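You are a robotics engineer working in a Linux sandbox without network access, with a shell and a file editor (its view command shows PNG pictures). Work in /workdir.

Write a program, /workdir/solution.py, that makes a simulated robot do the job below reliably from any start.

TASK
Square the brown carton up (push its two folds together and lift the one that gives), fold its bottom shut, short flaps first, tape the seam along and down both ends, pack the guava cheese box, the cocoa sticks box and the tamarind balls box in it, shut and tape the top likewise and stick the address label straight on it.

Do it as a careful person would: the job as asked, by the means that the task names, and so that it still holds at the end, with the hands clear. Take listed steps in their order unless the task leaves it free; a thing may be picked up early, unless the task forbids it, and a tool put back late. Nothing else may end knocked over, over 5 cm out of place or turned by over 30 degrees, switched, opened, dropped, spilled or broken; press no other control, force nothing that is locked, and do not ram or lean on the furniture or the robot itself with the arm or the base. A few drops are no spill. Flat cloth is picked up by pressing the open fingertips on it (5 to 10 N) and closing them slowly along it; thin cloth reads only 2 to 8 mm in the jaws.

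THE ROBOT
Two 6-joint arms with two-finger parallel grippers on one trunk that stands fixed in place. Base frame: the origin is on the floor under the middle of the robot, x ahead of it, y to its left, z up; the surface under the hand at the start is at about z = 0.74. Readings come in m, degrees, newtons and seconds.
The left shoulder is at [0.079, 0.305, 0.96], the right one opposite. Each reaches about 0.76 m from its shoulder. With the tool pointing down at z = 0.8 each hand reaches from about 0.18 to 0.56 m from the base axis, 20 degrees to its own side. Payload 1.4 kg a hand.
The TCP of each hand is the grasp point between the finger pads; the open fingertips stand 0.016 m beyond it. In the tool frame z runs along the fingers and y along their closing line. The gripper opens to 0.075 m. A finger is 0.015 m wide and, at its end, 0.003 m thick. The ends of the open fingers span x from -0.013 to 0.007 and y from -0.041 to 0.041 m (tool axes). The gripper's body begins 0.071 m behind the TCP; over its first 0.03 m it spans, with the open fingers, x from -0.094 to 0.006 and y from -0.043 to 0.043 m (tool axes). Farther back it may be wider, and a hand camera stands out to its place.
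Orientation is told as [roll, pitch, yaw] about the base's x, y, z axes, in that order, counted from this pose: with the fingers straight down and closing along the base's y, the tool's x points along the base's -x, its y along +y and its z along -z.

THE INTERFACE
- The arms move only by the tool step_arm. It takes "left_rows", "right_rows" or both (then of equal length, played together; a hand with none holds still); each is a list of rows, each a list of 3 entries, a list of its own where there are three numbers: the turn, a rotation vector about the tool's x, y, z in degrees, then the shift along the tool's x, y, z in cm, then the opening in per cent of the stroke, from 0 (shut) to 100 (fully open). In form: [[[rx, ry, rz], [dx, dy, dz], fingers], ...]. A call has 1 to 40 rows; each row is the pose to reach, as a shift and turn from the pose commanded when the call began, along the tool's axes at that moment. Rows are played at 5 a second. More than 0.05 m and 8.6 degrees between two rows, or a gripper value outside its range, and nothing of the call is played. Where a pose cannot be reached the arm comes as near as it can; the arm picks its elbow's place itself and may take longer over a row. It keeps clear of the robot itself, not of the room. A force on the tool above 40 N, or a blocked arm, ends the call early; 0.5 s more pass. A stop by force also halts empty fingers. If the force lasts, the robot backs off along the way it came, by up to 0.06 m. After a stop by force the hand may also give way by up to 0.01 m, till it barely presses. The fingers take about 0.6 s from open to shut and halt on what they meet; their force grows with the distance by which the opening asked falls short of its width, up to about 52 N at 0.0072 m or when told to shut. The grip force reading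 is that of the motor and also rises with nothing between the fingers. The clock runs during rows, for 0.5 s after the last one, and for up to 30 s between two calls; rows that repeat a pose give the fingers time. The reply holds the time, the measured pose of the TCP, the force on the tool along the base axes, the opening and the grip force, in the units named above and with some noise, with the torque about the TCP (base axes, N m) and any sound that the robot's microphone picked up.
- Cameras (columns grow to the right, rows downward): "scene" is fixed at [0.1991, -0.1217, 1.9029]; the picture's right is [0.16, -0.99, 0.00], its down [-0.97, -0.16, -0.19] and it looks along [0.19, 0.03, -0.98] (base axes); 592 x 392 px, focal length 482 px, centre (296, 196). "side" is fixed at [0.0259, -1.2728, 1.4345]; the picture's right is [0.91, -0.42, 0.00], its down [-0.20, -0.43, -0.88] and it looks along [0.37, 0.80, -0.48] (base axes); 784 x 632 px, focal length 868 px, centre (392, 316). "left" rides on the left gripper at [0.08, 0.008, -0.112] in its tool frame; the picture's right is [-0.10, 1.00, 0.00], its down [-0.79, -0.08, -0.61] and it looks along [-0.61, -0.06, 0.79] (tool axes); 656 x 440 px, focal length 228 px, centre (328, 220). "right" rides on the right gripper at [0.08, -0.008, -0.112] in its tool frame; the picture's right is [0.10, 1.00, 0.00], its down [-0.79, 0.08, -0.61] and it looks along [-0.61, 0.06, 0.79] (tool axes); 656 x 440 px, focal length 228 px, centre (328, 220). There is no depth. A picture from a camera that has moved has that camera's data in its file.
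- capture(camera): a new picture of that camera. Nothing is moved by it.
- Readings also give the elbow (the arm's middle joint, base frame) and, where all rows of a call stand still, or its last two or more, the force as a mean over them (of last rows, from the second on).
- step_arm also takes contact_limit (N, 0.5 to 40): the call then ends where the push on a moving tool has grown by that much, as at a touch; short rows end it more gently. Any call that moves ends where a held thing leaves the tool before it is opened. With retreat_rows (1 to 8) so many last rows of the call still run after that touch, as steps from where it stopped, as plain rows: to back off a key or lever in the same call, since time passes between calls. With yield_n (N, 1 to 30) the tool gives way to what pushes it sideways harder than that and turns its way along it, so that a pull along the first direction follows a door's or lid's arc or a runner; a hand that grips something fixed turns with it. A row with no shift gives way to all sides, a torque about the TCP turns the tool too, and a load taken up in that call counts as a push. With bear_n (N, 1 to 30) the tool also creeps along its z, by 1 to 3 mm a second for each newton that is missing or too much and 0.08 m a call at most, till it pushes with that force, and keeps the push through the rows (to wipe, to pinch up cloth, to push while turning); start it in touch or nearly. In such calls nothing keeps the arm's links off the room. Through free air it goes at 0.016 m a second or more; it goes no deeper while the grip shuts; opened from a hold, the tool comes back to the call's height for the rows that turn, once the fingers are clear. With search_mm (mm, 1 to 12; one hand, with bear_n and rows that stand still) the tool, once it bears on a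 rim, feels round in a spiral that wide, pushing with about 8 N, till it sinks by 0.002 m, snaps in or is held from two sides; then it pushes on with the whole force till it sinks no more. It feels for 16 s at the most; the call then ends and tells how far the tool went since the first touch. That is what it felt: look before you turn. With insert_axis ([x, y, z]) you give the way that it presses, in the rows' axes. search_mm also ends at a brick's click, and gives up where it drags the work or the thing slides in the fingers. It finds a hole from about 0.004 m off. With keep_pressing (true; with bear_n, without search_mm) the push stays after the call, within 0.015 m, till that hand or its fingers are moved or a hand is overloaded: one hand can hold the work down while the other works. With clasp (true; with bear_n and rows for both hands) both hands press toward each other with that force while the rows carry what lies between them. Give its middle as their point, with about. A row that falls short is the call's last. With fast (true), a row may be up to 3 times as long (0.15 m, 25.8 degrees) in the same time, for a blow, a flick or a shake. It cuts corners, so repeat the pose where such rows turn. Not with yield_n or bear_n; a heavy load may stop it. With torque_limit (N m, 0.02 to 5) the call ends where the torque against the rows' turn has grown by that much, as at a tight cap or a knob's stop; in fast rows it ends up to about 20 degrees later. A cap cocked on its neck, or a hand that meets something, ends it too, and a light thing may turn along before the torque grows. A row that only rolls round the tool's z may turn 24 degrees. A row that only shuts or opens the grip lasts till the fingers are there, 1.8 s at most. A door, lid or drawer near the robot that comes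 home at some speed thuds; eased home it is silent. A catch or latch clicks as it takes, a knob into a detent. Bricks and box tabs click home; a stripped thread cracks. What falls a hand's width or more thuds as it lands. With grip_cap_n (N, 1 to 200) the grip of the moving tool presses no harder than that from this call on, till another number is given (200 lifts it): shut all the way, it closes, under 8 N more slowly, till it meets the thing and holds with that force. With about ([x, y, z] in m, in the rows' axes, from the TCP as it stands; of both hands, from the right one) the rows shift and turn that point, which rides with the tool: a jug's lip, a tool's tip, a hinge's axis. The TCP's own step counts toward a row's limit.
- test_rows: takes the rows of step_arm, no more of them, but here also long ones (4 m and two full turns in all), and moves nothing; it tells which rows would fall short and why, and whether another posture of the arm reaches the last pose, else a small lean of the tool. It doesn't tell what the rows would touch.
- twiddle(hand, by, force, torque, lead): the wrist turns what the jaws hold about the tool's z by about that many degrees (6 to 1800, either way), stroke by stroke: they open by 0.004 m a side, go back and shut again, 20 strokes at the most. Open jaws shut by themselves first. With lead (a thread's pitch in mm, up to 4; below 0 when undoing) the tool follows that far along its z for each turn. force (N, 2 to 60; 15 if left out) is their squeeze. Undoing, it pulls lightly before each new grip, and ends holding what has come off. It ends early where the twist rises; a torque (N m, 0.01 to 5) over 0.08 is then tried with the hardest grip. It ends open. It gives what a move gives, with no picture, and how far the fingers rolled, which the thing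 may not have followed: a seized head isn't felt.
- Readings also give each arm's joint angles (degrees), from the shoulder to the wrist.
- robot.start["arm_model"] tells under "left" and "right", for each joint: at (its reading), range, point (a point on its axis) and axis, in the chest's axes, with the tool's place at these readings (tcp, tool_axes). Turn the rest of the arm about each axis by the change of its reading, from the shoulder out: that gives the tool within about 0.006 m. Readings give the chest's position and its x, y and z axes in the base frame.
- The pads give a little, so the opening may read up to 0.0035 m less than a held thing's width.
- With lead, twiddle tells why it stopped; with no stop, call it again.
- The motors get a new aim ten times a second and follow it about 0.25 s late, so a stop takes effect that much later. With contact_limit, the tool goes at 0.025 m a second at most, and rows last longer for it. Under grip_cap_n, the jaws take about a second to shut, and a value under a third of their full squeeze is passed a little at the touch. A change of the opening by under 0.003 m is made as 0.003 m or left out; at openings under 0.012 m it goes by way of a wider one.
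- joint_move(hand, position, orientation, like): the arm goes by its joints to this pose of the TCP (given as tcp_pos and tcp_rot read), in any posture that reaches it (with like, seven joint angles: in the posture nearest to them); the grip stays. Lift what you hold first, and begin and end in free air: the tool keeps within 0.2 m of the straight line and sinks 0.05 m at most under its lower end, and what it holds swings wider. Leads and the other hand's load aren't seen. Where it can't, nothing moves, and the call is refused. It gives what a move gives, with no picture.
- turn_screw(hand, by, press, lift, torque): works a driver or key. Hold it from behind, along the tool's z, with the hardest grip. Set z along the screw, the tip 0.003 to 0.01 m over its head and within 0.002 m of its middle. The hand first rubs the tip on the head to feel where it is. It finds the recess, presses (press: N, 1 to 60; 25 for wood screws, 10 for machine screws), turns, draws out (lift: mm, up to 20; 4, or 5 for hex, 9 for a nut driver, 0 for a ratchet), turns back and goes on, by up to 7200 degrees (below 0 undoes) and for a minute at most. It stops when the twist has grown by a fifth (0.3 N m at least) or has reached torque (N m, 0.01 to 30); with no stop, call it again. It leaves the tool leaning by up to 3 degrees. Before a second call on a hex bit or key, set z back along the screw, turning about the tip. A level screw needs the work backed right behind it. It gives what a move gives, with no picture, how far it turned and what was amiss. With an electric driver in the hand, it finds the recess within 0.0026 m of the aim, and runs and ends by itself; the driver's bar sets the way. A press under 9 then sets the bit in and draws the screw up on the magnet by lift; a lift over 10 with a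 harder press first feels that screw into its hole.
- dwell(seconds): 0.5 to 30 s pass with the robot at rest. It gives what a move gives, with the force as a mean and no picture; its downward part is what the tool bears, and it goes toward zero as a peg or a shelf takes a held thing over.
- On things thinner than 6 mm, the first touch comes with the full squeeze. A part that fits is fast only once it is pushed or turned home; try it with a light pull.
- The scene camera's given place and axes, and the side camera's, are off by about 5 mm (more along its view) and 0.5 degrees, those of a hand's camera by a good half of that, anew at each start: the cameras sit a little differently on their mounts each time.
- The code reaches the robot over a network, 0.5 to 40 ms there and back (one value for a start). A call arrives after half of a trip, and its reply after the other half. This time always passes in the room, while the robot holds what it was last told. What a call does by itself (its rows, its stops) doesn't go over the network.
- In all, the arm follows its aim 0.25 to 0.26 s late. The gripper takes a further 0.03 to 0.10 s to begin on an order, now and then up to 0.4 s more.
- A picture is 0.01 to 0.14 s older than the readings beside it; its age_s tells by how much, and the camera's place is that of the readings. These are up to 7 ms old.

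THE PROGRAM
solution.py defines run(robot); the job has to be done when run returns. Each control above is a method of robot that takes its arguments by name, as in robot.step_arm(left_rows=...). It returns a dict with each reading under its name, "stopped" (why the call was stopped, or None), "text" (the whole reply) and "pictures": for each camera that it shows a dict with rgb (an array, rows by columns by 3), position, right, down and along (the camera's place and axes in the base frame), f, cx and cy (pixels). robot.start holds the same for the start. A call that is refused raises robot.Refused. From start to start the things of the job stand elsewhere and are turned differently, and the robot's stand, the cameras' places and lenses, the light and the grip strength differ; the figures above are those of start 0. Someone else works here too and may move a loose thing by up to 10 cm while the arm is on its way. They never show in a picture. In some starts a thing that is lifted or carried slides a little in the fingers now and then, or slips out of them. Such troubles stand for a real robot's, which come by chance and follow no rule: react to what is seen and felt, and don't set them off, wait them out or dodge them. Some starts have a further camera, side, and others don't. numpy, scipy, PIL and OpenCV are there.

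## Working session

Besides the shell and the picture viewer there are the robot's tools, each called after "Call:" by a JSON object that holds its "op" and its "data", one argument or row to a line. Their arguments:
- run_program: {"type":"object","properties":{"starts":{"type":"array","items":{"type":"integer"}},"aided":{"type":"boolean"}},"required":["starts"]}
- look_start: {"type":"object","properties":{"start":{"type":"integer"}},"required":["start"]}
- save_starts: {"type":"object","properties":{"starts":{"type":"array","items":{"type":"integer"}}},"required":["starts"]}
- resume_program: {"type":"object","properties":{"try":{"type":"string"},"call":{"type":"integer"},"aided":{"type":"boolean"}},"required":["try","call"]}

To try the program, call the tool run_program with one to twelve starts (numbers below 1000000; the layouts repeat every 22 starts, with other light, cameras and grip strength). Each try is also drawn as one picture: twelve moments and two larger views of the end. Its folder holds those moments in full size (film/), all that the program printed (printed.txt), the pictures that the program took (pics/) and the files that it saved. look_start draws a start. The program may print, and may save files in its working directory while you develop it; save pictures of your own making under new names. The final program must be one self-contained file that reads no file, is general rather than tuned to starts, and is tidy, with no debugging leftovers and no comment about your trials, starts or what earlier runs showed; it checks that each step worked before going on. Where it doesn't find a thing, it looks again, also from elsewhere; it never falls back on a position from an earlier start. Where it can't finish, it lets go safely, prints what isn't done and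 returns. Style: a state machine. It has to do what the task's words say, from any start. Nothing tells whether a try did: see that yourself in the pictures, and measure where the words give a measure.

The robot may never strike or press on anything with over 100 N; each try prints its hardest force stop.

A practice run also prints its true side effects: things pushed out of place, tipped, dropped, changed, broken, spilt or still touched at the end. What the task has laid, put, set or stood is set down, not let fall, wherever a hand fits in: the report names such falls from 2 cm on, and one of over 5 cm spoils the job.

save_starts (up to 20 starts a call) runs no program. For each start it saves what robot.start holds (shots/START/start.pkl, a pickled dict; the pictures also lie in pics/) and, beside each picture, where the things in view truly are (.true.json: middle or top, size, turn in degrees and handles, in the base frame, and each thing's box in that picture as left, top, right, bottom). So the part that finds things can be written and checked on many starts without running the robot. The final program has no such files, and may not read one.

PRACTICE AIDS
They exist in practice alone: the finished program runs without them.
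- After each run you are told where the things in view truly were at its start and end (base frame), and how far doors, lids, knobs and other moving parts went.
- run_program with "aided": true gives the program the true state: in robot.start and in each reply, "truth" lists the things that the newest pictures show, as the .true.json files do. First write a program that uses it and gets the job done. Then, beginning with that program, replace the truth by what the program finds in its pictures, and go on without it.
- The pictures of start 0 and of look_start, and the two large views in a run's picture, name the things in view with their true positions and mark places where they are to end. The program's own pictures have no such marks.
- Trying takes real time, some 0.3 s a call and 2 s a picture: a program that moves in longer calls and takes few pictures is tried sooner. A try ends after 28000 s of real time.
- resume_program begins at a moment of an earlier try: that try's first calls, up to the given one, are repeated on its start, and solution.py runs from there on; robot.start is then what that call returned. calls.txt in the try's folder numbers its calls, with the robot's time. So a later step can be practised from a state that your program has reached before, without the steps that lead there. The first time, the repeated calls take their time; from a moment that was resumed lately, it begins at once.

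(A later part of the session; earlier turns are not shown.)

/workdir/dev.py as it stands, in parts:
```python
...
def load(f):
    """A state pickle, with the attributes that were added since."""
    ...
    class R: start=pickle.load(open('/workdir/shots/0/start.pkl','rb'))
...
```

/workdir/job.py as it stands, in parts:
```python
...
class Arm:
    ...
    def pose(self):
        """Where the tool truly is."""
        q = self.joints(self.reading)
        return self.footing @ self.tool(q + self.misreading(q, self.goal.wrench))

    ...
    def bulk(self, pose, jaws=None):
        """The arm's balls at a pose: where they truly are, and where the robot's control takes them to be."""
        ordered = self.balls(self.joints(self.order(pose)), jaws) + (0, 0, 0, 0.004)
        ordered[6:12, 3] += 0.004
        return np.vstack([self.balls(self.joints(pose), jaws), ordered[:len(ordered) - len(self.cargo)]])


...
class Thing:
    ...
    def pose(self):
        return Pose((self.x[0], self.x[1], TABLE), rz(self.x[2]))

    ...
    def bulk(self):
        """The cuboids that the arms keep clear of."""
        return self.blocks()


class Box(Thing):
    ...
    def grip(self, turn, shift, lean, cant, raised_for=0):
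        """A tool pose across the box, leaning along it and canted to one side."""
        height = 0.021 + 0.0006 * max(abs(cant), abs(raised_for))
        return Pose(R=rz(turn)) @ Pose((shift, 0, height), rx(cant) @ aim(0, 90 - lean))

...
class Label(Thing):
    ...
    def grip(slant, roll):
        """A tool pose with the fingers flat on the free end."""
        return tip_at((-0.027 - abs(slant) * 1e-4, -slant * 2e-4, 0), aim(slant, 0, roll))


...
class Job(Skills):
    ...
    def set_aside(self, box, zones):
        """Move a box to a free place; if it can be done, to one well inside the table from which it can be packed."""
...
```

Call:
{"op": "run_program", "data": {
  "starts": [67,70,77,80,81,84,85,86,66,76],
  "aided": true
}}

```text
start 67: the program ran to its end; ended at 1250 s after 760 calls; force stops 0; side effects: none; picture: runs/140_start67/film.png
truly, at the start (base frame, m): guava cheese box middle [0.278, 0.185, 0.756], turned 98.0 degrees; brown carton inside top [0.254, -0.142, 0.813], turned -109.0 degrees; cocoa sticks box middle [0.362, 0.065, 0.758], turned 5.0 degrees; tamarind balls box middle [0.2, 0.041, 0.759], turned -131.0 degrees; address label middle [0.421, 0.176, 0.815], turned -94.0 degrees; brown carton front top flap middle [0.378, -0.183, 0.742], turned to 0.0 degrees (shut 90.0, open 0.0); brown carton left top flap middle [0.386, -0.149, 0.748], turned to 0.0 degrees (shut 90.0, open 0.0); brown carton left wall middle [0.307, -0.123, 0.748], turned to 2.0 degrees (shut 90.0, open 0.0); brown carton back top flap middle [0.334, -0.316, 0.751], turned to 0.0 degrees (shut 90.0, open 0.0); brown carton back wall middle [0.252, -0.289, 0.751], turned to 178.0 degrees (shut 90.0, open 0.0); brown carton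 right top flap middle [0.319, -0.348, 0.744], turned to -0.0 degrees (shut 90.0, open 0.0); brown carton right wall middle [0.241, -0.322, 0.744], turned to 2.0 degrees (shut 90.0, open 0.0); brown carton left bottom flap middle [0.229, -0.096, 0.748], turned to 0.0 degrees (shut 90.0, open 0.0); brown carton front bottom flap middle [0.214, -0.128, 0.742], turned to 0.0 degrees (shut 90.0, open 0.0); brown carton back bottom flap middle [0.17, -0.261, 0.751], turned to 0.0 degrees (shut 90.0, open 0.0); label feeder middle [0.459, 0.174, 0.777], turned -94.0 degrees
truly, at the end (base frame, m): brown carton middle [0.359, -0.107, 0.792], turned 91.0 degrees; guava cheese box middle [0.421, -0.162, 0.763], turned -2.0 degrees; brown carton inside top [0.431, -0.105, 0.748], turned 91.0 degrees; cocoa sticks box middle [0.428, -0.102, 0.761], turned 0.0 degrees; tamarind balls box middle [0.41, -0.049, 0.766], turned 4.0 degrees; address label middle [0.396, -0.104, 0.845], turned -177.0 degrees; red tape gun middle [0.377, -0.514, 0.769], turned 26.0 degrees
truly, parts that move: brown carton front top flap turns from 90 (shut) to 0 (open) degrees: 0 at the start, -10.8 to 90.3 on the way, 90.3 at the end; brown carton left top flap turns from 90 (shut) to 0 (open) degrees: 0 at the start, 0 to 93.7 on the way, 90 at the end; brown carton left wall turns from 90 (shut) to 0 (open) degrees: 2 at the start, 2 to 135 on the way, 89 at the end; brown carton back top flap turns from 90 (shut) to 0 (open) degrees: 0 at the start, -2.6 to 90.3 on the way, 90.2 at the end; brown carton back wall turns from 90 (shut) to 0 (open) degrees: 178 at the start, 45 to 178 on the way, 91 at the end; brown carton right top flap turns from 90 (shut) to 0 (open) degrees: -0 at the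 start, -0.1 to 93.2 on the way, 90 at the end; brown carton right wall turns from 90 (shut) to 0 (open) degrees: 2 at the start, 2 to 135 on the way, 89 at the end; brown carton left bottom flap turns from 90 (shut) to 0 (open) degrees: 0 at the start, 0 to 96.5 on the way, 89.7 at the end

start 70: the program ran to its end; ended at 1189 s after 760 calls; force stops 0; side effects: none; picture: runs/140_start70/film.png
truly, at the start (base frame, m): guava cheese box middle [0.325, 0.209, 0.756], turned 9.0 degrees; brown carton inside top [0.521, -0.103, 0.813], turned -154.0 degrees; cocoa sticks box middle [0.484, 0.239, 0.758], turned 3.0 degrees; tamarind balls box middle [0.29, 0.111, 0.759], turned 108.0 degrees; address label middle [0.493, 0.14, 0.815], turned -90.0 degrees; brown carton back bottom flap middle [0.377, -0.128, 0.751], turned to 0.0 degrees (shut 90.0, open 0.0); brown carton right bottom flap middle [0.347, -0.147, 0.744], turned to -0.0 degrees (shut 90.0, open 0.0); brown carton right wall middle [0.384, -0.221, 0.744], turned to 2.0 degrees (shut 90.0, open 0.0); brown carton back wall middle [0.415, -0.205, 0.751], turned to 178.0 degrees (shut 90.0, open 0.0); brown carton front bottom flap middle [0.503, -0.066, 0.742], turned to 0.0 degrees (shut 90.0, open 0.0); brown carton right top flap middle [0.42, -0.294, 0.744], turned to -0.0 degrees (shut 90.0, open 0.0); brown carton back top flap middle [0.454, -0.282, 0.751], turned to 0.0 degrees (shut 90.0, open 0.0); brown carton left bottom flap middle [0.536, -0.054, 0.748], turned to 0.0 degrees (shut 90.0, open 0.0); brown carton left wall middle [0.572, -0.128, 0.748], turned to 2.0 degrees (shut 90.0, open 0.0); brown carton front top flap middle [0.579, -0.22, 0.742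], turned to 0.0 degrees (shut 90.0, open 0.0); brown carton left top flap middle [0.609, -0.201, 0.748], turned to 0.0 degrees (shut 90.0, open 0.0)
truly, at the end (base frame, m): brown carton middle [0.354, -0.112, 0.792], turned 92.0 degrees; guava cheese box middle [0.414, -0.054, 0.763], turned 5.0 degrees; cocoa sticks box middle [0.485, 0.23, 0.758], turned 2.0 degrees; address label middle [0.389, -0.111, 0.845], turned -176.0 degrees; red tape gun middle [0.453, -0.546, 0.769], turned 8.0 degrees
truly, parts that move: brown carton back bottom flap turns from 90 (shut) to 0 (open) degrees: 0 at the start, -2.8 to 90.3 on the way, 90 at the end; brown carton right bottom flap turns from 90 (shut) to 0 (open) degrees: -0 at the start, -0 to 99.3 on the way, 89.7 at the end; brown carton right wall turns from 90 (shut) to 0 (open) degrees: 2 at the start, 2 to 135 on the way, 89.8 at the end; brown carton back wall turns from 90 (shut) to 0 (open) degrees: 178 at the start, 45 to 178 on the way, 90.2 at the end; brown carton front bottom flap turns from 90 (shut) to 0 (open) degrees: 0 at the start, 0 to 90.4 on the way, 90 at the end; brown carton right top flap turns from 90 (shut) to 0 (open) degrees: -0 at the start, -0 to 91.6 on the way, 90 at the end; brown carton back top flap turns from 90 (shut) to 0 (open) degrees: 0 at the start, -2 to 90.3 on the way, 90.2 at the end; brown carton left bottom flap turns from 90 (shut) to 0 (open) degrees: 0 at the start, 0 to 96.9 on the way, 89.7 at the end

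start 77: the program ran to its end; ended at 1268 s after 820 calls; force stops 0; side effects: none; picture: runs/140_start77/film.png
truly, at the start (base frame, m): guava cheese box middle [0.288, 0.057, 0.756], turned 58.0 degrees; brown carton inside top [0.359, -0.213, 0.813], turned -76.0 degrees; cocoa sticks box middle [0.369, -0.049, 0.758], turned 0.0 degrees; tamarind balls box middle [0.476, 0.006, 0.759], turned -87.0 degrees; address label middle [0.559, 0.033, 0.815], turned -96.0 degrees; brown carton front bottom flap middle [0.319, -0.223, 0.742], turned to 0.0 degrees (shut 90.0, open 0.0); brown carton left bottom flap middle [0.314, -0.188, 0.748], turned to 0.0 degrees (shut 90.0, open 0.0); brown carton back bottom flap middle [0.352, -0.359, 0.751], turned to 0.0 degrees (shut 90.0, open 0.0); brown carton left wall middle [0.394, -0.168, 0.748], turned to 2.0 degrees (shut 90.0, open 0.0); brown carton right bottom flap middle [0.364, -0.392, 0.744], turned to -0.0 degrees (shut 90.0, open 0.0); brown carton back wall middle [0.436, -0.338, 0.751], turned to 178.0 degrees (shut 90.0, open 0.0); brown carton right wall middle [0.444, -0.372, 0.744], turned to 2.0 degrees (shut 90.0, open 0.0); brown carton left top flap middle [0.474, -0.148, 0.748], turned to 0.0 degrees (shut 90.0, open 0.0); brown carton front top flap middle [0.486, -0.182, 0.742], turned to 0.0 degrees (shut 90.0, open 0.0); brown carton back top flap middle [0.52, -0.317, 0.751], turned to 0.0 degrees (shut 90.0, open 0.0); red tape gun middle [0.406, -0.531, 0.769], turned 8.0 degrees
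truly, at the end (base frame, m): brown carton middle [0.353, -0.117, 0.792], turned 91.0 degrees; guava cheese box middle [0.415, -0.174, 0.763], turned 0.0 degrees; brown carton inside top [0.425, -0.115, 0.748], turned 91.0 degrees; cocoa sticks box middle [0.426, -0.057, 0.765], turned 3.0 degrees; tamarind balls box middle [0.404, -0.113, 0.762], turned 1.0 degrees; address label middle [0.391, -0.112, 0.845], turned -178.0 degrees; red tape gun middle [0.407, -0.547, 0.769], turned 12.0 degrees
truly, parts that move: brown carton front bottom flap turns from 90 (shut) to 0 (open) degrees: 0 at the start, 0 to 90.4 on the way, 90 at the end; brown carton left bottom flap turns from 90 (shut) to 0 (open) degrees: 0 at the start, 0 to 95.7 on the way, 89.7 at the end; brown carton back bottom flap turns from 90 (shut) to 0 (open) degrees: 0 at the start, -2.8 to 90.3 on the way, 90 at the end; brown carton left wall turns from 90 (shut) to 0 (open) degrees: 2 at the start, 2 to 135 on the way, 89.8 at the end; brown carton right bottom flap turns from 90 (shut) to 0 (open) degrees: -0 at the start, -0 to 99.3 on the way, 89.7 at the end; brown carton back wall turns from 90 (shut) to 0 (open) degrees: 178 at the start, 45 to 178 on the way, 90.2 at the end; brown carton right wall turns from 90 (shut) to 0 (open) degrees: 2 at the start, 2 to 135 on the way, 89.8 at the end; brown carton left top flap turns from 90 (shut) to 0 (open) degrees: 0 at the start, 0 to 96.2 on the way, 90 at the end

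start 80: the program ran to its end; ended at 1232 s after 795 calls; force stops 0; side effects: none; picture: runs/140_start80/film.png
truly, at the start (base frame, m): brown carton middle [0.297, -0.304, 0.742], turned 4.0 degrees; guava cheese box middle [0.352, 0.073, 0.756], turned 157.0 degrees; brown carton inside top [0.3, -0.349, 0.813], turned 4.0 degrees; cocoa sticks box middle [0.397, -0.093, 0.758], turned 106.0 degrees; tamarind balls box middle [0.266, -0.063, 0.759], turned -131.0 degrees; address label middle [0.539, -0.002, 0.815], turned -53.0 degrees; brown carton left bottom flap middle [0.267, -0.389, 0.748], turned to 0.0 degrees (shut 90.0, open 0.0); brown carton front bottom flap middle [0.303, -0.39, 0.742], turned to 0.0 degrees (shut 90.0, open 0.0); brown carton left wall middle [0.262, -0.307, 0.748], turned to 2.0 degrees (shut 90.0, open 0.0); brown carton left top flap middle [0.256, -0.224, 0.748], turned to 0.0 degrees (shut 90.0, open 0.0); brown carton back bottom flap middle [0.442, -0.381, 0.751], turned to 0.0 degrees (shut 90.0, open 0.0); brown carton front top flap middle [0.291, -0.218, 0.742], turned to 0.0 degrees (shut 90.0, open 0.0); brown carton back wall middle [0.436, -0.295, 0.751], turned to 178.0 degrees (shut 90.0, open 0.0); brown carton right bottom flap middle [0.477, -0.375, 0.744], turned to -0.0 degrees (shut 90.0, open 0.0); red tape gun middle [0.425, -0.589, 0.769], turned 24.0 degrees; brown carton back top flap middle [0.43, -0.209, 0.751], turned to 0.0 degrees (shut 90.0, open 0.0)
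truly, at the end (base frame, m): brown carton middle [0.34, -0.323, 0.792], turned 91.0 degrees; guava cheese box middle [0.403, -0.376, 0.763], turned 180.0 degrees; brown carton inside top [0.412, -0.322, 0.748], turned 91.0 degrees; cocoa sticks box middle [0.408, -0.32, 0.761], turned 180.0 degrees; tamarind balls box middle [0.393, -0.264, 0.766], turned 1.0 degrees; address label middle [0.376, -0.316, 0.845], turned -177.0 degrees; brown carton left top flap middle [0.412, -0.392, 0.839], turned to 90.0 degrees (shut 90.0, open 0.0); brown carton left wall middle [0.413, -0.427, 0.792], turned to 88.8 degrees (shut 90.0, open 0.0); brown carton front top flap middle [0.376, -0.322, 0.843], turned to 90.3 degrees (shut 90.0, open 0.0); brown carton back top flap middle [0.448, -0.319, 0.843], turned to 90.2 degrees (shut 90.0, open 0.0); red tape gun middle [0.423, -0.591, 0.769], turned 23.0 degrees; brown carton right top flap middle [0.412, -0.249, 0.839], turned to 90.0 degrees (shut 90.0, open 0.0); brown carton back wall middle [0.484, -0.318, 0.792], turned to 91.2 degrees (shut 90.0, open 0.0); brown carton left bottom flap middle [0.412, -0.392, 0.745], turned to 89.7 degrees (shut 90.0, open 0.0)
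truly, parts that move: brown carton left bottom flap turns from 90 (shut) to 0 (open) degrees: 0 at the start, 0 to 96.6 on the way, 89.7 at the end; brown carton front bottom flap turns from 90 (shut) to 0 (open) degrees: 0 at the start, 0 to 90.4 on the way, 90 at the end; brown carton left wall turns from 90 (shut) to 0 (open) degrees: 2 at the start, 2 to 135 on the way, 88.8 at the end; brown carton left top flap turns from 90 (shut) to 0 (open) degrees: 0 at the start, 0 to 97.9 on the way, 90 at the end; brown carton back bottom flap turns from 90 (shut) to 0 (open) degrees: 0 at the start, -1.3 to 90.3 on the way, 90 at the end; brown carton front top flap turns from 90 (shut) to 0 (open) degrees: 0 at the start, -6.5 to 90.4 on the way, 90.3 at the end; brown carton back wall turns from 90 (shut) to 0 (open) degrees: 178 at the start, 45 to 178 on the way, 91.2 at the end; brown carton right bottom flap turns from 90 (shut) to 0 (open) degrees: -0 at the start, -0 to 102.2 on the way, 89.7 at the end

start 81: the program ran to its end; ended at 1285 s after 848 calls; force stops 0; side effects: none; picture: runs/140_start81/film.png
truly, at the start (base frame, m): brown carton middle [0.535, -0.21, 0.742], turned -90.0 degrees; guava cheese box middle [0.435, 0.009, 0.756], turned -19.0 degrees; brown carton inside top [0.49, -0.21, 0.813], turned -90.0 degrees; cocoa sticks box middle [0.593, -0.045, 0.758], turned 45.0 degrees; tamarind balls box middle [0.376, 0.107, 0.759], turned -47.0 degrees; address label middle [0.593, 0.09, 0.815], turned -90.0 degrees; brown carton front bottom flap middle [0.449, -0.21, 0.742], turned to 0.0 degrees (shut 90.0, open 0.0); brown carton left bottom flap middle [0.452, -0.175, 0.748], turned to 0.0 degrees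 (shut 90.0, open 0.0); brown carton back bottom flap middle [0.449, -0.35, 0.751], turned to 0.0 degrees (shut 90.0, open 0.0); brown carton right bottom flap middle [0.452, -0.385, 0.744], turned to -0.0 degrees (shut 90.0, open 0.0); brown carton left wall middle [0.535, -0.175, 0.748], turned to 2.0 degrees (shut 90.0, open 0.0); brown carton back wall middle [0.535, -0.35, 0.751], turned to 178.0 degrees (shut 90.0, open 0.0); brown carton right wall middle [0.535, -0.385, 0.744], turned to 2.0 degrees (shut 90.0, open 0.0); brown carton left top flap middle [0.617, -0.175, 0.748], turned to 0.0 degrees (shut 90.0, open 0.0); brown carton front top flap middle [0.621, -0.21, 0.742], turned to 0.0 degrees (shut 90.0, open 0.0); brown carton back top flap middle [0.621, -0.35, 0.751], turned to 0.0 degrees (shut 90.0, open 0.0)
truly, at the end (base frame, m): brown carton middle [0.361, -0.112, 0.792], turned 91.0 degrees; guava cheese box middle [0.424, -0.053, 0.763], turned 3.0 degrees; brown carton inside top [0.433, -0.11, 0.748], turned 91.0 degrees; cocoa sticks box middle [0.431, -0.111, 0.761], turned 1.0 degrees; tamarind balls box middle [0.412, -0.168, 0.766], turned -1.0 degrees; address label middle [0.398, -0.106, 0.845], turned -178.0 degrees; red tape gun middle [0.554, -0.598, 0.769], turned 10.0 degrees
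truly, parts that move: brown carton front bottom flap turns from 90 (shut) to 0 (open) degrees: 0 at the start, 0 to 90.4 on the way, 90 at the end; brown carton left bottom flap turns from 90 (shut) to 0 (open) degrees: 0 at the start, 0 to 94.7 on the way, 89.7 at the end; brown carton back bottom flap turns from 90 (shut) to 0 (open) degrees: 0 at the start, -3.1 to 90.3 on the way, 90 at the end; brown carton right bottom flap turns from 90 (shut) to 0 (open) degrees: -0 at the start, -0 to 99.1 on the way, 89.7 at the end; brown carton left wall turns from 90 (shut) to 0 (open) degrees: 2 at the start, 2 to 135 on the way, 89.4 at the end; brown carton back wall turns from 90 (shut) to 0 (open) degrees: 178 at the start, 45 to 178 on the way, 90.6 at the end; brown carton right wall turns from 90 (shut) to 0 (open) degrees: 2 at the start, 2 to 135 on the way, 89.4 at the end; brown carton left top flap turns from 90 (shut) to 0 (open) degrees: 0 at the start, 0 to 94.2 on the way, 90 at the end

start 84: the program ran to its end; ended at 1395 s after 882 calls; force stops 0; side effects: none; picture: runs/140_start84/film.png
truly, at the start (base frame, m): brown carton middle [0.368, -0.247, 0.742], turned -47.0 degrees; guava cheese box middle [0.383, 0.095, 0.756], turned -31.0 degrees; brown carton inside top [0.336, -0.277, 0.813], turned -47.0 degrees; cocoa sticks box middle [0.463, -0.086, 0.758], turned 2.0 degrees; tamarind balls box middle [0.324, -0.023, 0.759], turned 56.0 degrees; address label middle [0.601, -0.003, 0.815], turned -91.0 degrees; brown carton left bottom flap middle [0.284, -0.278, 0.748], turned to 0.0 degrees (shut 90.0, open 0.0); brown carton front bottom flap middle [0.305, -0.306, 0.742], turned to 0.0 degrees (shut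 90.0, open 0.0); brown carton left wall middle [0.344, -0.221, 0.748], turned to 2.0 degrees (shut 90.0, open 0.0); brown carton back bottom flap middle [0.401, -0.408, 0.751], turned to 0.0 degrees (shut 90.0, open 0.0); brown carton back wall middle [0.464, -0.349, 0.751], turned to 178.0 degrees (shut 90.0, open 0.0); brown carton left top flap middle [0.404, -0.165, 0.748], turned to 0.0 degrees (shut 90.0, open 0.0); brown carton front top flap middle [0.431, -0.188, 0.742], turned to 0.0 degrees (shut 90.0, open 0.0); brown carton right bottom flap middle [0.428, -0.431, 0.744], turned to -0.0 degrees (shut 90.0, open 0.0); brown carton back top flap middle [0.527, -0.29, 0.751], turned to 0.0 degrees (shut 90.0, open 0.0); red tape gun middle [0.508, -0.601, 0.769], turned 8.0 degrees
truly, at the end (base frame, m): brown carton middle [0.357, -0.105, 0.792], turned 89.0 degrees; guava cheese box middle [0.416, -0.162, 0.763], turned -3.0 degrees; tamarind balls box middle [0.412, -0.049, 0.766], turned -178.0 degrees; address label middle [0.396, -0.099, 0.845], turned 180.0 degrees; red tape gun middle [0.503, -0.601, 0.769], turned 8.0 degrees
truly, parts that move: brown carton left bottom flap turns from 90 (shut) to 0 (open) degrees: 0 at the start, 0 to 94 on the way, 89.7 at the end; brown carton front bottom flap turns from 90 (shut) to 0 (open) degrees: 0 at the start, 0 to 90.4 on the way, 90 at the end; brown carton left wall turns from 90 (shut) to 0 (open) degrees: 2 at the start, 2 to 135 on the way, 90 at the end; brown carton back bottom flap turns from 90 (shut) to 0 (open) degrees: 0 at the start, -1.4 to 90.3 on the way, 90 at the end; brown carton back wall turns from 90 (shut) to 0 (open) degrees: 178 at the start, 45 to 178 on the way,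 90 at the end; brown carton left top flap turns from 90 (shut) to 0 (open) degrees: 0 at the start, 0 to 99.4 on the way, 90 at the end; brown carton front top flap turns from 90 (shut) to 0 (open) degrees: 0 at the start, -8.9 to 90.4 on the way, 90.3 at the end; brown carton right bottom flap turns from 90 (shut) to 0 (open) degrees: -0 at the start, -0 to 99.9 on the way, 89.7 at the end

start 85: the program ran to its end; ended at 1213 s after 796 calls; force stops 0; side effects: none; picture: runs/140_start85/film.png
truly, at the start (base frame, m): guava cheese box middle [0.369, 0.125, 0.756], turned -62.0 degrees; brown carton inside top [0.31, -0.274, 0.813], turned -59.0 degrees; cocoa sticks box middle [0.477, -0.009, 0.758], turned -13.0 degrees; tamarind balls box middle [0.278, -0.027, 0.759], turned -30.0 degrees; address label middle [0.468, 0.127, 0.815], turned -89.0 degrees; brown carton left bottom flap middle [0.259, -0.263, 0.748], turned to 0.0 degrees (shut 90.0, open 0.0); brown carton front bottom flap middle [0.274, -0.296, 0.742], turned to 0.0 degrees (shut 90.0, open 0.0); brown carton left wall middle [0.33, -0.221, 0.748], turned to 2.0 degrees (shut 90.0, open 0.0); brown carton back bottom flap middle [0.345, -0.416, 0.751], turned to 0.0 degrees (shut 90.0, open 0.0); brown carton back wall middle [0.42, -0.372, 0.751], turned to 178.0 degrees (shut 90.0, open 0.0); brown carton right bottom flap middle [0.367, -0.444, 0.744], turned to -0.0 degrees (shut 90.0, open 0.0); brown carton left top flap middle [0.401, -0.179, 0.748], turned to 0.0 degrees (shut 90.0, open 0.0); brown carton front top flap middle [0.422, -0.207, 0.742], turned to 0.0 degrees (shut 90.0, open 0.0); brown carton right wall middle [0.438, -0.402, 0.744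], turned to 2.0 degrees (shut 90.0, open 0.0); brown carton back top flap middle [0.494, -0.327, 0.751], turned to 0.0 degrees (shut 90.0, open 0.0); brown carton right top flap middle [0.508, -0.36, 0.744], turned to -0.0 degrees (shut 90.0, open 0.0)
truly, at the end (base frame, m): brown carton middle [0.35, -0.106, 0.792], turned 91.0 degrees; guava cheese box middle [0.41, -0.049, 0.763], turned 4.0 degrees; brown carton inside top [0.422, -0.105, 0.748], turned 91.0 degrees; cocoa sticks box middle [0.416, -0.103, 0.761], turned 1.0 degrees; tamarind balls box middle [0.401, -0.16, 0.766], turned 179.0 degrees; address label middle [0.387, -0.093, 0.845], turned -178.0 degrees; red tape gun middle [0.47, -0.604, 0.769], turned -9.0 degrees
truly, parts that move: brown carton left bottom flap turns from 90 (shut) to 0 (open) degrees: 0 at the start, 0 to 96.2 on the way, 89.7 at the end; brown carton front bottom flap turns from 90 (shut) to 0 (open) degrees: 0 at the start, 0 to 90.3 on the way, 90 at the end; brown carton left wall turns from 90 (shut) to 0 (open) degrees: 2 at the start, 2 to 135 on the way, 89 at the end; brown carton back bottom flap turns from 90 (shut) to 0 (open) degrees: 0 at the start, -1.7 to 90.3 on the way, 90 at the end; brown carton back wall turns from 90 (shut) to 0 (open) degrees: 178 at the start, 45 to 178 on the way, 91 at the end; brown carton right bottom flap turns from 90 (shut) to 0 (open) degrees: -0 at the start, -0 to 102.7 on the way, 89.7 at the end; brown carton left top flap turns from 90 (shut) to 0 (open) degrees: 0 at the start, 0 to 99.1 on the way, 90 at the end; brown carton front top flap turns from 90 (shut) to 0 (open) degrees: 0 at the start, -7.3 to 90.4 on the way, 90.3 at the end

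start 86: the program ran to its end; ended at 1229 s after 807 calls; force stops 0; side effects: none; picture: runs/140_start86/film.png
truly, at the start (base frame, m): guava cheese box middle [0.452, 0.111, 0.756], turned 10.0 degrees; brown carton inside top [0.548, -0.129, 0.813], turned -173.0 degrees; cocoa sticks box middle [0.361, 0.034, 0.758], turned -91.0 degrees; tamarind balls box middle [0.449, 0.194, 0.759], turned 166.0 degrees; address label middle [0.543, 0.14, 0.815], turned -90.0 degrees; brown carton back wall middle [0.414, -0.19, 0.751], turned to 178.0 degrees (shut 90.0, open 0.0); brown carton right wall middle [0.379, -0.194, 0.744], turned to 2.0 degrees (shut 90.0, open 0.0); brown carton back top flap middle [0.425, -0.276, 0.751], turned to 0.0 degrees (shut 90.0, open 0.0); brown carton right top flap middle [0.39, -0.276, 0.744], turned to -0.0 degrees (shut 90.0, open 0.0); brown carton right bottom flap middle [0.369, -0.113, 0.744], turned to -0.0 degrees (shut 90.0, open 0.0); brown carton back bottom flap middle [0.404, -0.104, 0.751], turned to 0.0 degrees (shut 90.0, open 0.0); brown carton front top flap middle [0.564, -0.259, 0.742], turned to 0.0 degrees (shut 90.0, open 0.0); brown carton left wall middle [0.588, -0.169, 0.748], turned to 2.0 degrees (shut 90.0, open 0.0); brown carton front bottom flap middle [0.543, -0.087, 0.742], turned to 0.0 degrees (shut 90.0, open 0.0); brown carton left top flap middle [0.598, -0.25, 0.748], turned to 0.0 degrees (shut 90.0, open 0.0); brown carton left bottom flap middle [0.578, -0.087, 0.748], turned to 0.0 degrees (shut 90.0, open 0.0)
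truly, at the end (base frame, m): brown carton middle [0.35, -0.12, 0.792], turned 92.0 degrees; guava cheese box middle [0.409, -0.061, 0.763], turned 5.0 degrees; cocoa sticks box middle [0.42, -0.176, 0.765], turned -2.0 degrees; address label middle [0.387, -0.114, 0.845], turned -177.0 degrees; red tape gun middle [0.504, -0.549, 0.769], turned 8.0 degrees
truly, parts that move: brown carton back wall turns from 90 (shut) to 0 (open) degrees: 178 at the start, 45 to 178 on the way, 90.8 at the end; brown carton right wall turns from 90 (shut) to 0 (open) degrees: 2 at the start, 2 to 135 on the way, 89.2 at the end; brown carton back top flap turns from 90 (shut) to 0 (open) degrees: 0 at the start, -3 to 90.3 on the way, 90.2 at the end; brown carton right top flap turns from 90 (shut) to 0 (open) degrees: -0 at the start, -0 to 95 on the way, 90 at the end; brown carton right bottom flap turns from 90 (shut) to 0 (open) degrees: -0 at the start, -0 to 100.9 on the way, 89.7 at the end; brown carton back bottom flap turns from 90 (shut) to 0 (open) degrees: 0 at the start, -1.6 to 90.3 on the way, 90 at the end; brown carton front top flap turns from 90 (shut) to 0 (open) degrees: 0 at the start, -2 to 90.4 on the way, 90.3 at the end; brown carton left wall turns from 90 (shut) to 0 (open) degrees: 2 at the start, 2 to 135 on the way, 89.2 at the end

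start 66: the program ran to its end; ended at 1281 s after 850 calls; force stops 0; side effects: none; picture: runs/140_start66/film.png
truly, at the start (base frame, m): brown carton middle [0.417, -0.239, 0.742], turned -63.0 degrees; guava cheese box middle [0.467, -0.026, 0.756], turned -93.0 degrees; brown carton inside top [0.377, -0.259, 0.813], turned -63.0 degrees; cocoa sticks box middle [0.634, -0.163, 0.758], turned -8.0 degrees; tamarind balls box middle [0.324, -0.055, 0.759], turned 12.0 degrees; address label middle [0.603, 0.012, 0.815], turned -104.0 degrees; brown carton left bottom flap middle [0.327, -0.246, 0.748], turned to 0.0 degrees (shut 90.0, open 0.0); brown carton front bottom flap middle [0.34, -0.279, 0.742], turned to 0.0 degrees (shut 90.0, open 0.0); brown carton left wall middle [0.401, -0.208, 0.748], turned to 2.0 degrees (shut 90.0, open 0.0); brown carton back bottom flap middle [0.404, -0.403, 0.751], turned to 0.0 degrees (shut 90.0, open 0.0); brown carton back wall middle [0.481, -0.363, 0.751], turned to 178.0 degrees (shut 90.0, open 0.0); brown carton right bottom flap middle [0.424, -0.432, 0.744], turned to -0.0 degrees (shut 90.0, open 0.0); brown carton left top flap middle [0.474, -0.17, 0.748], turned to 0.0 degrees (shut 90.0, open 0.0); brown carton front top flap middle [0.493, -0.199, 0.742], turned to 0.0 degrees (shut 90.0, open 0.0); brown carton right wall middle [0.497, -0.394, 0.744], turned to 2.0 degrees (shut 90.0, open 0.0); brown carton back top flap middle [0.558, -0.323, 0.751], turned to 0.0 degrees (shut 90.0, open 0.0)
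truly, at the end (base frame, m): brown carton middle [0.361, -0.115, 0.792], turned 91.0 degrees; cocoa sticks box middle [0.427, -0.114, 0.761], turned 1.0 degrees; address label middle [0.398, -0.11, 0.845], turned -178.0 degrees; red tape gun middle [0.488, -0.576, 0.769], turned 31.0 degrees
truly, parts that move: brown carton left bottom flap turns from 90 (shut) to 0 (open) degrees: 0 at the start, 0 to 94.8 on the way, 89.7 at the end; brown carton front bottom flap turns from 90 (shut) to 0 (open) degrees: 0 at the start, 0 to 90.4 on the way, 90 at the end; brown carton left wall turns from 90 (shut) to 0 (open) degrees: 2 at the start, 2 to 135 on the way, 89.7 at the end; brown carton back bottom flap turns from 90 (shut) to 0 (open) degrees: 0 at the start, -1.3 to 90.3 on the way, 90 at the end; brown carton back wall turns from 90 (shut) to 0 (open) degrees: 178 at the start, 45 to 178 on the way, 90.3 at the end; brown carton right bottom flap turns from 90 (shut) to 0 (open) degrees: -0 at the start, -0 to 100.4 on the way, 89.7 at the end; brown carton left top flap turns from 90 (shut) to 0 (open) degrees: 0 at the start, 0 to 97.6 on the way, 90 at the end; brown carton front top flap turns from 90 (shut) to 0 (open) degrees: 0 at the start, -3.3 to 90.3 on the way, 90.3 at the end

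start 76: the program ran to its end; ended at 1065 s after 641 calls; force stops 0; side effects: none; picture: runs/140_start76/film.png
truly, at the start (base frame, m): brown carton middle [0.503, -0.135, 0.742], turned -98.0 degrees; guava cheese box middle [0.367, 0.151, 0.756], turned -1.0 degrees; brown carton inside top [0.459, -0.129, 0.813], turned -98.0 degrees; cocoa sticks box middle [0.544, 0.039, 0.758], turned -3.0 degrees; tamarind balls box middle [0.49, 0.128, 0.759], turned -77.0 degrees; address label middle [0.571, 0.175, 0.815], turned -82.0 degrees; brown carton front bottom flap middle [0.418, -0.123, 0.742], turned to 0.0 degrees (shut 90.0, open 0.0); brown carton back bottom flap middle [0.399, -0.262, 0.751], turned to 0.0 degrees (shut 90.0, open 0.0); brown carton left bottom flap middle [0.426, -0.089, 0.748], turned to 0.0 degrees (shut 90.0, open 0.0); brown carton right bottom flap middle [0.398, -0.297, 0.744], turned to -0.0 degrees (shut 90.0, open 0.0); label feeder middle [0.608, 0.18, 0.777], turned -82.0 degrees; brown carton back wall middle [0.484, -0.273, 0.751], turned to 178.0 degrees (shut 90.0, open 0.0); brown carton left wall middle [0.508, -0.1, 0.748], turned to 2.0 degrees (shut 90.0, open 0.0); brown carton right wall middle [0.479, -0.308, 0.744], turned to 2.0 degrees (shut 90.0, open 0.0); brown carton left top flap middle [0.589, -0.111, 0.748], turned to 0.0 degrees (shut 90.0, open 0.0); brown carton front top flap middle [0.589, -0.146, 0.742], turned to 0.0 degrees (shut 90.0, open 0.0)
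truly, at the end (base frame, m): brown carton middle [0.365, -0.103, 0.792], turned 91.0 degrees; guava cheese box middle [0.428, -0.158, 0.763], turned 0.0 degrees; brown carton inside top [0.437, -0.102, 0.748], turned 91.0 degrees; cocoa sticks box middle [0.436, -0.043, 0.765], turned 3.0 degrees; tamarind balls box middle [0.52, 0.134, 0.759], turned -77.0 degrees; address label middle [0.571, 0.175, 0.815], turned -82.0 degrees; brown carton right wall middle [0.435, 0.006, 0.792], turned to 89.0 degrees (shut 90.0, open 0.0); brown carton right top flap middle [0.435, 0.001, 0.875], turned to 7.3 degrees (shut 90.0, open 0.0); brown carton right bottom flap middle [0.436, -0.03, 0.746], turned to 89.8 degrees (shut 90.0, open 0.0); brown carton front bottom flap middle [0.401, -0.103, 0.742], turned to 90.1 degrees (shut 90.0, open 0.0); brown carton front top flap middle [0.364, -0.103, 0.879], turned to -1.4 degrees (shut 90.0, open 0.0); brown carton back bottom flap middle [0.473, -0.099, 0.742], turned to 90.1 degrees (shut 90.0, open 0.0); brown carton back wall middle [0.509, -0.099, 0.792], turned to 91.0 degrees (shut 90.0, open 0.0); brown carton back top flap middle [0.509, -0.099, 0.879], turned to -0.3 degrees (shut 90.0, open 0.0); label feeder middle [0.608, 0.18, 0.777], turned -82.0 degrees; brown carton left bottom flap middle [0.438, -0.172, 0.745], turned to 89.8 degrees (shut 90.0, open 0.0)
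truly, parts that move: brown carton front bottom flap turns from 90 (shut) to 0 (open) degrees: 0 at the start, -2 to 90.3 on the way, 90.1 at the end; brown carton back bottom flap turns from 90 (shut) to 0 (open) degrees: 0 at the start, -13.6 to 90.3 on the way, 90.1 at the end; brown carton left bottom flap turns from 90 (shut) to 0 (open) degrees: 0 at the start, 0 to 96.3 on the way, 89.8 at the end; brown carton right bottom flap turns from 90 (shut) to 0 (open) degrees: -0 at the start, -0 to 102.1 on the way, 89.8 at the end; brown carton back wall turns from 90 (shut) to 0 (open) degrees: 178 at the start, 45 to 178 on the way, 91 at the end; brown carton left wall turns from 90 (shut) to 0 (open) degrees: 2 at the start, 2 to 135 on the way, 89 at the end; brown carton right wall turns from 90 (shut) to 0 (open) degrees: 2 at the start, 2 to 135 on the way, 89 at the end; brown carton left top flap turns from 90 (shut) to 0 (open) degrees: 0 at the start, 0 to 1.3 on the way, 1.3 at the end
```

```bash
cd /workdir; H=8 ./T
```

```text
== 66: Done. [850] t=1282 end, real 2173 cpu 252 
 [515] stopped in row 8 (left hand): the held thing left the tool
 [492] brown .92 [.43 -.113] -90.0 | [.432 -.117 .792] 90.0 w89.7 b 90 90 _ 90 top 1 -1 11 -1
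[501] t=767 pack the second box
 [506] guava .92 [.428 .161] 120.0 | [.43 .157 -60]
 TROUBLE: the left hand has lost what it held [pack:2331, set_aside:2311, carry_box:1453, put_down:1423, travel:1119, ]
== 67: Done. [760] t=1250 end, real 2261 cpu 380 
== 70: Done. [760] t=1189 end, real 1779 cpu 139 
 [520] stopped in row 3 (left hand): the held thing left the tool
 [499] brown .84 [.428 -.109] -89.1 | [.425 -.112 .792] 90.0 w89.9 b _ 90 90 90 top 1 -1 11 2
[505] t=810 pack the third box
 [512] cocoa .91 [.486 .243] 3.5 | [.484 .239 3]
 TROUBLE: the left hand has lost what it held [pack:2331, set_aside:2311, carry_box:1451, ]
== 76:  [641] peek trouble [.437 -.101 .792] 91 [641] t=1065 end, real 1691 cpu 310 
 again: the brown carton has moved
 [553] stopped in row 3 (left hand): the held thing left the tool
 [581] stopped in row 3 (left hand): the held thing left the tool
 [609] stopped in row 3 (left hand): the held thing left the tool
[328] t=529 put the tape gun down
 [336] tape .79 [.508 -.535] 34.3 | [.522 -.534 35]
[336] t=542 lay the carton on its end
 [341] brown .68 [.427 -.11] -88.0 | [.435 -.106 .862] -88.0 w88.6 b 90 90 90 90 top 0 -1 -0 2
 TROUBLE: the right hand missed the flap [lay_on_end:2135, tumble:2093, carry:2070, pinch:1365]
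 TROUBLE: the left hand has lost what it held [pack:2331, set_aside:2311, carry_box:1451, ]
 TROUBLE: the left hand has lost what it held [pack:2331, set_aside:2311, carry_box:1451, ]
 TROUBLE: the left hand has lost what it held [pack:2331, set_aside:2311, carry_box:1451, ]
 TROUBLE: the left hand has lost what it held [pack:2331, set_aside:2311, carry_box:1453, put_down:1423, travel:1119, ]
== 77: Done. [820] t=1268 end, real 2180 cpu 258 
 again: the tape gun has moved
== 80: Done. [795] t=1232 end, real 2017 cpu 186 
== 81: Done. [848] t=1285 end, real 1997 cpu 210 
 again: the cocoa sticks box has moved
== 84: Done. [882] t=1395 end, real 2476 cpu 408 
 again: the brown carton has moved
[443] t=645 put the tape gun down
 [451] tape .84 [.472 -.59] 30.5 | [.469 -.598 29]
[451] t=658 lay the carton on its end
 [456] brown .73 [.428 -.109] -89.1 | [.435 -.114 .862] -89.0 w90.0 b 90 90 90 90 top 0 -1 -0 2
 TROUBLE: the right hand missed the flap [lay_on_end:2135, tumble:2093, carry:2070, pinch:1365]
== 85: Done. [796] t=1213 end, real 1892 cpu 152 
== 86: Done. [807] t=1229 end, real 1886 cpu 158 
 [378] stopped in row 1 (right hand): the held thing left the tool
 again: the tape gun has moved
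 [371] roll [-0 4 1] 18 of 17 seat -1 -3.6
 [376] heard: snap
[376] t=574 put the tape gun down
 TROUBLE: the right hand has lost what it held [put_gun_down:2282, put_down:1424, close_in:1337, ]
```

```bash
cd /workdir; S=76 N=60 W=170 X="shape|roll|swing" ./G 140; ls runs/140_start76/im | grep p.png
```

```text
== runs/140_start76
 [193] brown .70 [.424 -.105] -89.9 | [.432 -.104 .862] -90.0 w87.3 b 96 0 97 -0 top 0 1 _ 0
 [226] brown .80 [.423 -.108] -87.8 | [.432 -.107 .861] -88.0 w88.4 b 88 51 88 43 top 0 2 -0 _
[226] t=400 tape the bottom
 [230] tape .82 [.507 -.538] 34.4 | [.521 -.536 35]
 [244] brown .87 [.424 -.109] -87.6 | [.432 -.107 .861] -88.0 w88.4 b 88 51 88 43 top 0 _ _ -1
 [328] heard: snap
[328] t=529 put the tape gun down
 [336] tape .79 [.508 -.535] 34.3 | [.522 -.534 35]
[336] t=542 lay the carton on its end
 [341] brown .68 [.427 -.11] -88.0 | [.435 -.106 .862] -88.0 w88.6 b 90 90 90 90 top 0 -1 -0 2
 TROUBLE: the right hand missed the flap ['lay_on_end:2135', 'tumble:2093', 'carry:2070', 'pinch:1365']
 [373] peek trouble [.443 -.102 .861] -90.0 w88.6 b 90 90 90 90 top 0 -7 2 _ l err [8 3 3] F [-2 11 24] r err [1 -3 -2] F [-1 -7 0]
While trying to lay the carton on its end: the right hand missed the flap.
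[381] t=639 lay the carton on its end
 [386] brown .73 [.411 -.078] -83.9 | [.42 -.077 .861] -84.0 w88.6 b 90 90 90 90 top -0 -1 1 _
 again: the brown carton has moved
[386] t=675 lay the carton on its end
 [390] brown .72 [.413 -.08] -84.4 | [.42 -.077 .861] -84.0 w88.6 b 90 90 90 90 top -0 -1 1 _
 [425] brown .83 [.393 -.123] 155.7 | [.401 -.123 .849] 158.0 w89.0 b 90 90 90 90 top 1 -2 10 1
[425] t=776 stand it on its bottom
 [431] brown .96 [.392 -.126] 157.4 | [.401 -.123 .849] 158.0 w89.0 b _ 90 90 90 top 1 -2 10 1
 [445] brown .89 [.428 -.104] -89.3 | [.438 -.103 .792] 91.0 w89.0 b 90 90 90 90 top 1 -1 10 -0
[445] t=812 pack the first box
 [451] guava .90 [.36 .15] -1.2 | [.367 .151 -1]
 [467] guava .91 [.349 .099] 59.6 | [.356 .102 60]
 again: the guava cheese box has been brought within reach
[467] t=838 pack the first box
 [474] guava .88 [.35 .101] 59.0 | [.356 .102 60]
 [485] brown .94 [.43 -.104] -89.0 | [.438 -.103 .792] 91.0 w89.0 b 90 90 90 90 top 1 -1 10 -0
[491] t=873 pack the second box
 [498] cocoa .91 [.371 .241] -.0 | [.378 .243 0]
 [514] cocoa .75 [.369 .079] -.3 | [.376 .082 0]
 again: the cocoa sticks box has been brought within reach
[514] t=899 pack the second box
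 [521] cocoa .80 [.368 .082] .2 | [.376 .082 0]
 [532] brown .91 [.429 -.103] -89.1 | [.438 -.103 .792] 91.0 w89.0 b 90 90 90 90 top 1 -1 10 -0
[538] t=935 pack the third box
 [545] tamar .91 [.482 .127] -77.8 | [.49 .128 -77]
 [553] stopped in row 3 (left hand): the held thing left the tool; the commanded pose is now the measured one
 TROUBLE: the left hand has lost what it held ['pack:2331', 'set_aside:2311', 'carry_box:1451', 'move:1078', 'stepwise:71', 'move_together:1073', 'play:1053']
 [557] peek trouble [.437 -.101 .792] 91.0 w_ b 90 90 90 90 top _ -1 7 -0 l err [0 0 0] F [0 -0 0] r err [-0 -0 2] F [-2 1 -2]
While trying to pack the third box: the left hand has lost what it held.
[563] t=966 pack the third box
 [573] tamar .89 [.491 .129] -78.1 | [.499 .13 -78]
 [581] stopped in row 3 (left hand): the held thing left the tool; the commanded pose is now the measured one
 TROUBLE: the left hand has lost what it held ['pack:2331', 'set_aside:2311', 'carry_box:1451', 'move:1078', 'stepwise:71', 'move_together:1073', 'play:1053']
 [585] peek trouble [.437 -.101 .792] 91.0 w_ b 90 90 90 90 top _ -1 7 -0 l err [0 0 0] F [-6 3 2] r err [-1 0 2] F [1 -0 -0]
While trying to pack the third box: the left hand has lost what it held.
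[591] t=1001 pack the third box
 [601] tamar .80 [.502 .131] -80.3 | [.51 .132 -80]
 [609] stopped in row 3 (left hand): the held thing left the tool; the commanded pose is now the measured one
 TROUBLE: the left hand has lost what it held ['pack:2331', 'set_aside:2311', 'carry_box:1451', 'move:1078', 'stepwise:71', 'move_together:1073', 'play:1053']
 [613] peek trouble [.437 -.101 .792] 91.0 w_ b 90 90 90 90 top _ -1 7 -0 l err [0 0 0] F [-0 0 0] r err [-3 -1 -2] F [0 -1 1]
While trying to pack the third box: the left hand has lost what it held.
[618] t=1034 pack the third box
 [628] tamar .79 [.512 .134] -77.7 | [.519 .134 -78]
 [634] eye tamar 6 mm 1 deg gone .28
 TROUBLE: the left hand has lost what it held ['pack:2331', 'set_aside:2311', 'carry_box:1453', 'put_down:1423', 'travel:1119', 'move:1078', 'stepwise:71', 'move_together
 [641] peek trouble [.437 -.101 .792] 91.0 w_ b 90 90 90 90 top _ -1 7 -0 l err [0 -1 0] F [4 -3 -2] r err [-4 1 -5] F [1 -1 2]
[641] t=1065 end, real 1691 cpu 310
0373p.png
0557p.png
0585p.png
0613p.png
0641p.png
```

```bash
cd /workdir; cat M; grep -n "class Box" -A 45 parts/c_things.py
```

```text
#!/usr/bin/env python3
# M run:n,n,... [run:n,...]  -> packs the harness pictures into tmp/a.png
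import sys,glob
from PIL import Image,ImageDraw
ims=[]
for a in sys.argv[1:]:
    r,ns=a.split(':')
    for n in ns.split(','):
        for f in sorted(glob.glob(f'/workdir/runs/{r.replace("_","_start")}/im/'+(f'{int(n):04d}*.png' if n.isdigit() else f'*{n}.png'))):
            im=Image.open(f); ImageDraw.Draw(im).text((3,3),r+':'+f.split('/')[-1][:-4],fill=(255,255,0)); ims.append(im)
x=y=h=0; P=[]
for im in ims:
    if x+im.width>1800: x=0; y+=h; h=0
    P.append((im,x,y)); x+=im.width; h=max(h,im.height)
out=Image.new('RGB',(max(x+im.width for im,x,_ in P),y+h))
for im,x,y in P: out.paste(im,(x,y))
out.save('/workdir/tmp/a.png')
33:class Box(Thing):
34-    HANG = 0.036
35-
36-    def __init__(self, name, colours, size, weight=0.0):
37-        length, width, height = self.size = size
38-        self.weight, self.jaws = weight, width + 0.022
39-        self.balls = np.vstack([beads(((height - length) / 2, y, height / 2), ((length - height) / 2, y, height / 2),
40-                                      height / 2, 4) for y in ((height - width) / 2, (width - height) / 2)])
41-        corners = block((-length / 2, -width / 2, 0), (length / 2, width / 2, height))
42-        super().__init__(name, colours, corners[None])
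43-
44-    def grip(self, turn, shift, lean, cant, raised_for=0):
45-        """A tool pose across the box, leaning along it and canted to one side."""
46-        height = 0.021 + 0.0006 * max(abs(cant), abs(raised_for))
47-        return Pose(R=rz(turn)) @ Pose((shift, 0, height), rx(cant) @ aim(0, 90 - lean))
48-
49-    def end_grip(self, turn):
50-        """A tool pose at one end, such that the other end hangs down when the tool is upright."""
51-        reach, height = self.size[0] - 0.02, self.size[2] - 0.014
52-        lean = math.degrees((self.HANG - height) / reach)
53-        return Pose(R=rz(turn)) @ tip_at((self.size[0] / 2 - reach, 0, height), aim(0, 90 - lean))
54-
55-
56-class Gun(Thing):
57-    """The tape gun on its side: the handle toward -x, the roller toward +x."""
58-
59-    period = 360
60-    MIDDLE = 0.029
61-    HUB = np.array([0.038, 0.0075, 0])
62-    CORE = disc(HUB, 0.0355, 0.055, 0.056)
63-    ROLLER = np.array([0.1415, -0.0505, MIDDLE])
64-    RADIUS = 0.012
65-    GRIP = Pose((-0.04, -0.017, 0.024), aim(180, 90))
66-    SLIDING_GRIPS = [Pose((x, -0.017, 0.028), aim(0, dip)) for x, dip in ((-0.08, 90), (-0.07, 75), (-0.11, 90), (-0.1, 65))]
67-    weight, jaws = 3.5, 0.05
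68-    BALLS = np.vstack([beads((-0.14, -0.017, MIDDLE), (-0.03, -0.017, MIDDLE), 0.019, 5),
69-                       beads((0.1, -0.03, MIDDLE), (0.135, -0.046, MIDDLE), 0.022, 2)])
70-
71-    def __init__(self):
72-        handle = block((-0.153, -0.027, 0.013), (-0.02, -0.008, 0.045))
73-        self.balls = np.vstack([self.BALLS] + [(*(self.HUB + rz(60 * k) @ (0.03, 0, self.MIDDLE)), 0.025)
74-                                               for k in range(6)])
75-        super().__init__('tape gun', {'red': 1, 'orange': 1, 'pink': 0.8, 'card': 0.8},
76-                         np.array([handle, *disc(self.HUB, 0.054, 0.004, 0.054)]))
77-
78-    def bulk(self):
```

```bash
cd /workdir; ls runs/140_start76/pics | grep -E "^0?(54[0-9]|55[0-9])" | grep png; ls runs/140_start76/pics | tail -4; cat > _t.py <<'E'
from dev import *
j,k,n,truth=load('runs/140_start76/st/538.pkl')
box=j.world.boxes[-1]; print(box.name,box.size,box.x,box.thinnest, j.world.feeder.x, j.label.x)
class Got(Exception): pass
def take(arm,thing,grip,force=200):
    p=thing.pose@grip; print(arm.name,'grip',grip.p,np.round(grip.R,2),'tool z',p.R[:,2]); raise Got
j.take=take; j.park=lambda *a:None
try: j.set_aside(box,j.carton.bulk())
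except Got: pass
E
python3 _t.py; ./M 140_76:545,557,641
```

```text
548_scene.png
549_left.png
550_scene.png
555_scene.png
556_right.png
558_right.png
675_left.json
675_left.png
676_right.json
676_right.png
tamarind balls box (0.075, 0.05, 0.038) [  0.482   0.127 -77.155] 0.01 [0.604 0.178 8.427] [0.563 0.173 7.953]
left grip [0.02  0.    0.033] [[-0.97  0.    0.26]
 [ 0.09  0.94  0.33]
 [-0.24  0.34 -0.91]] tool z [ 0.38  -0.179 -0.908]
```

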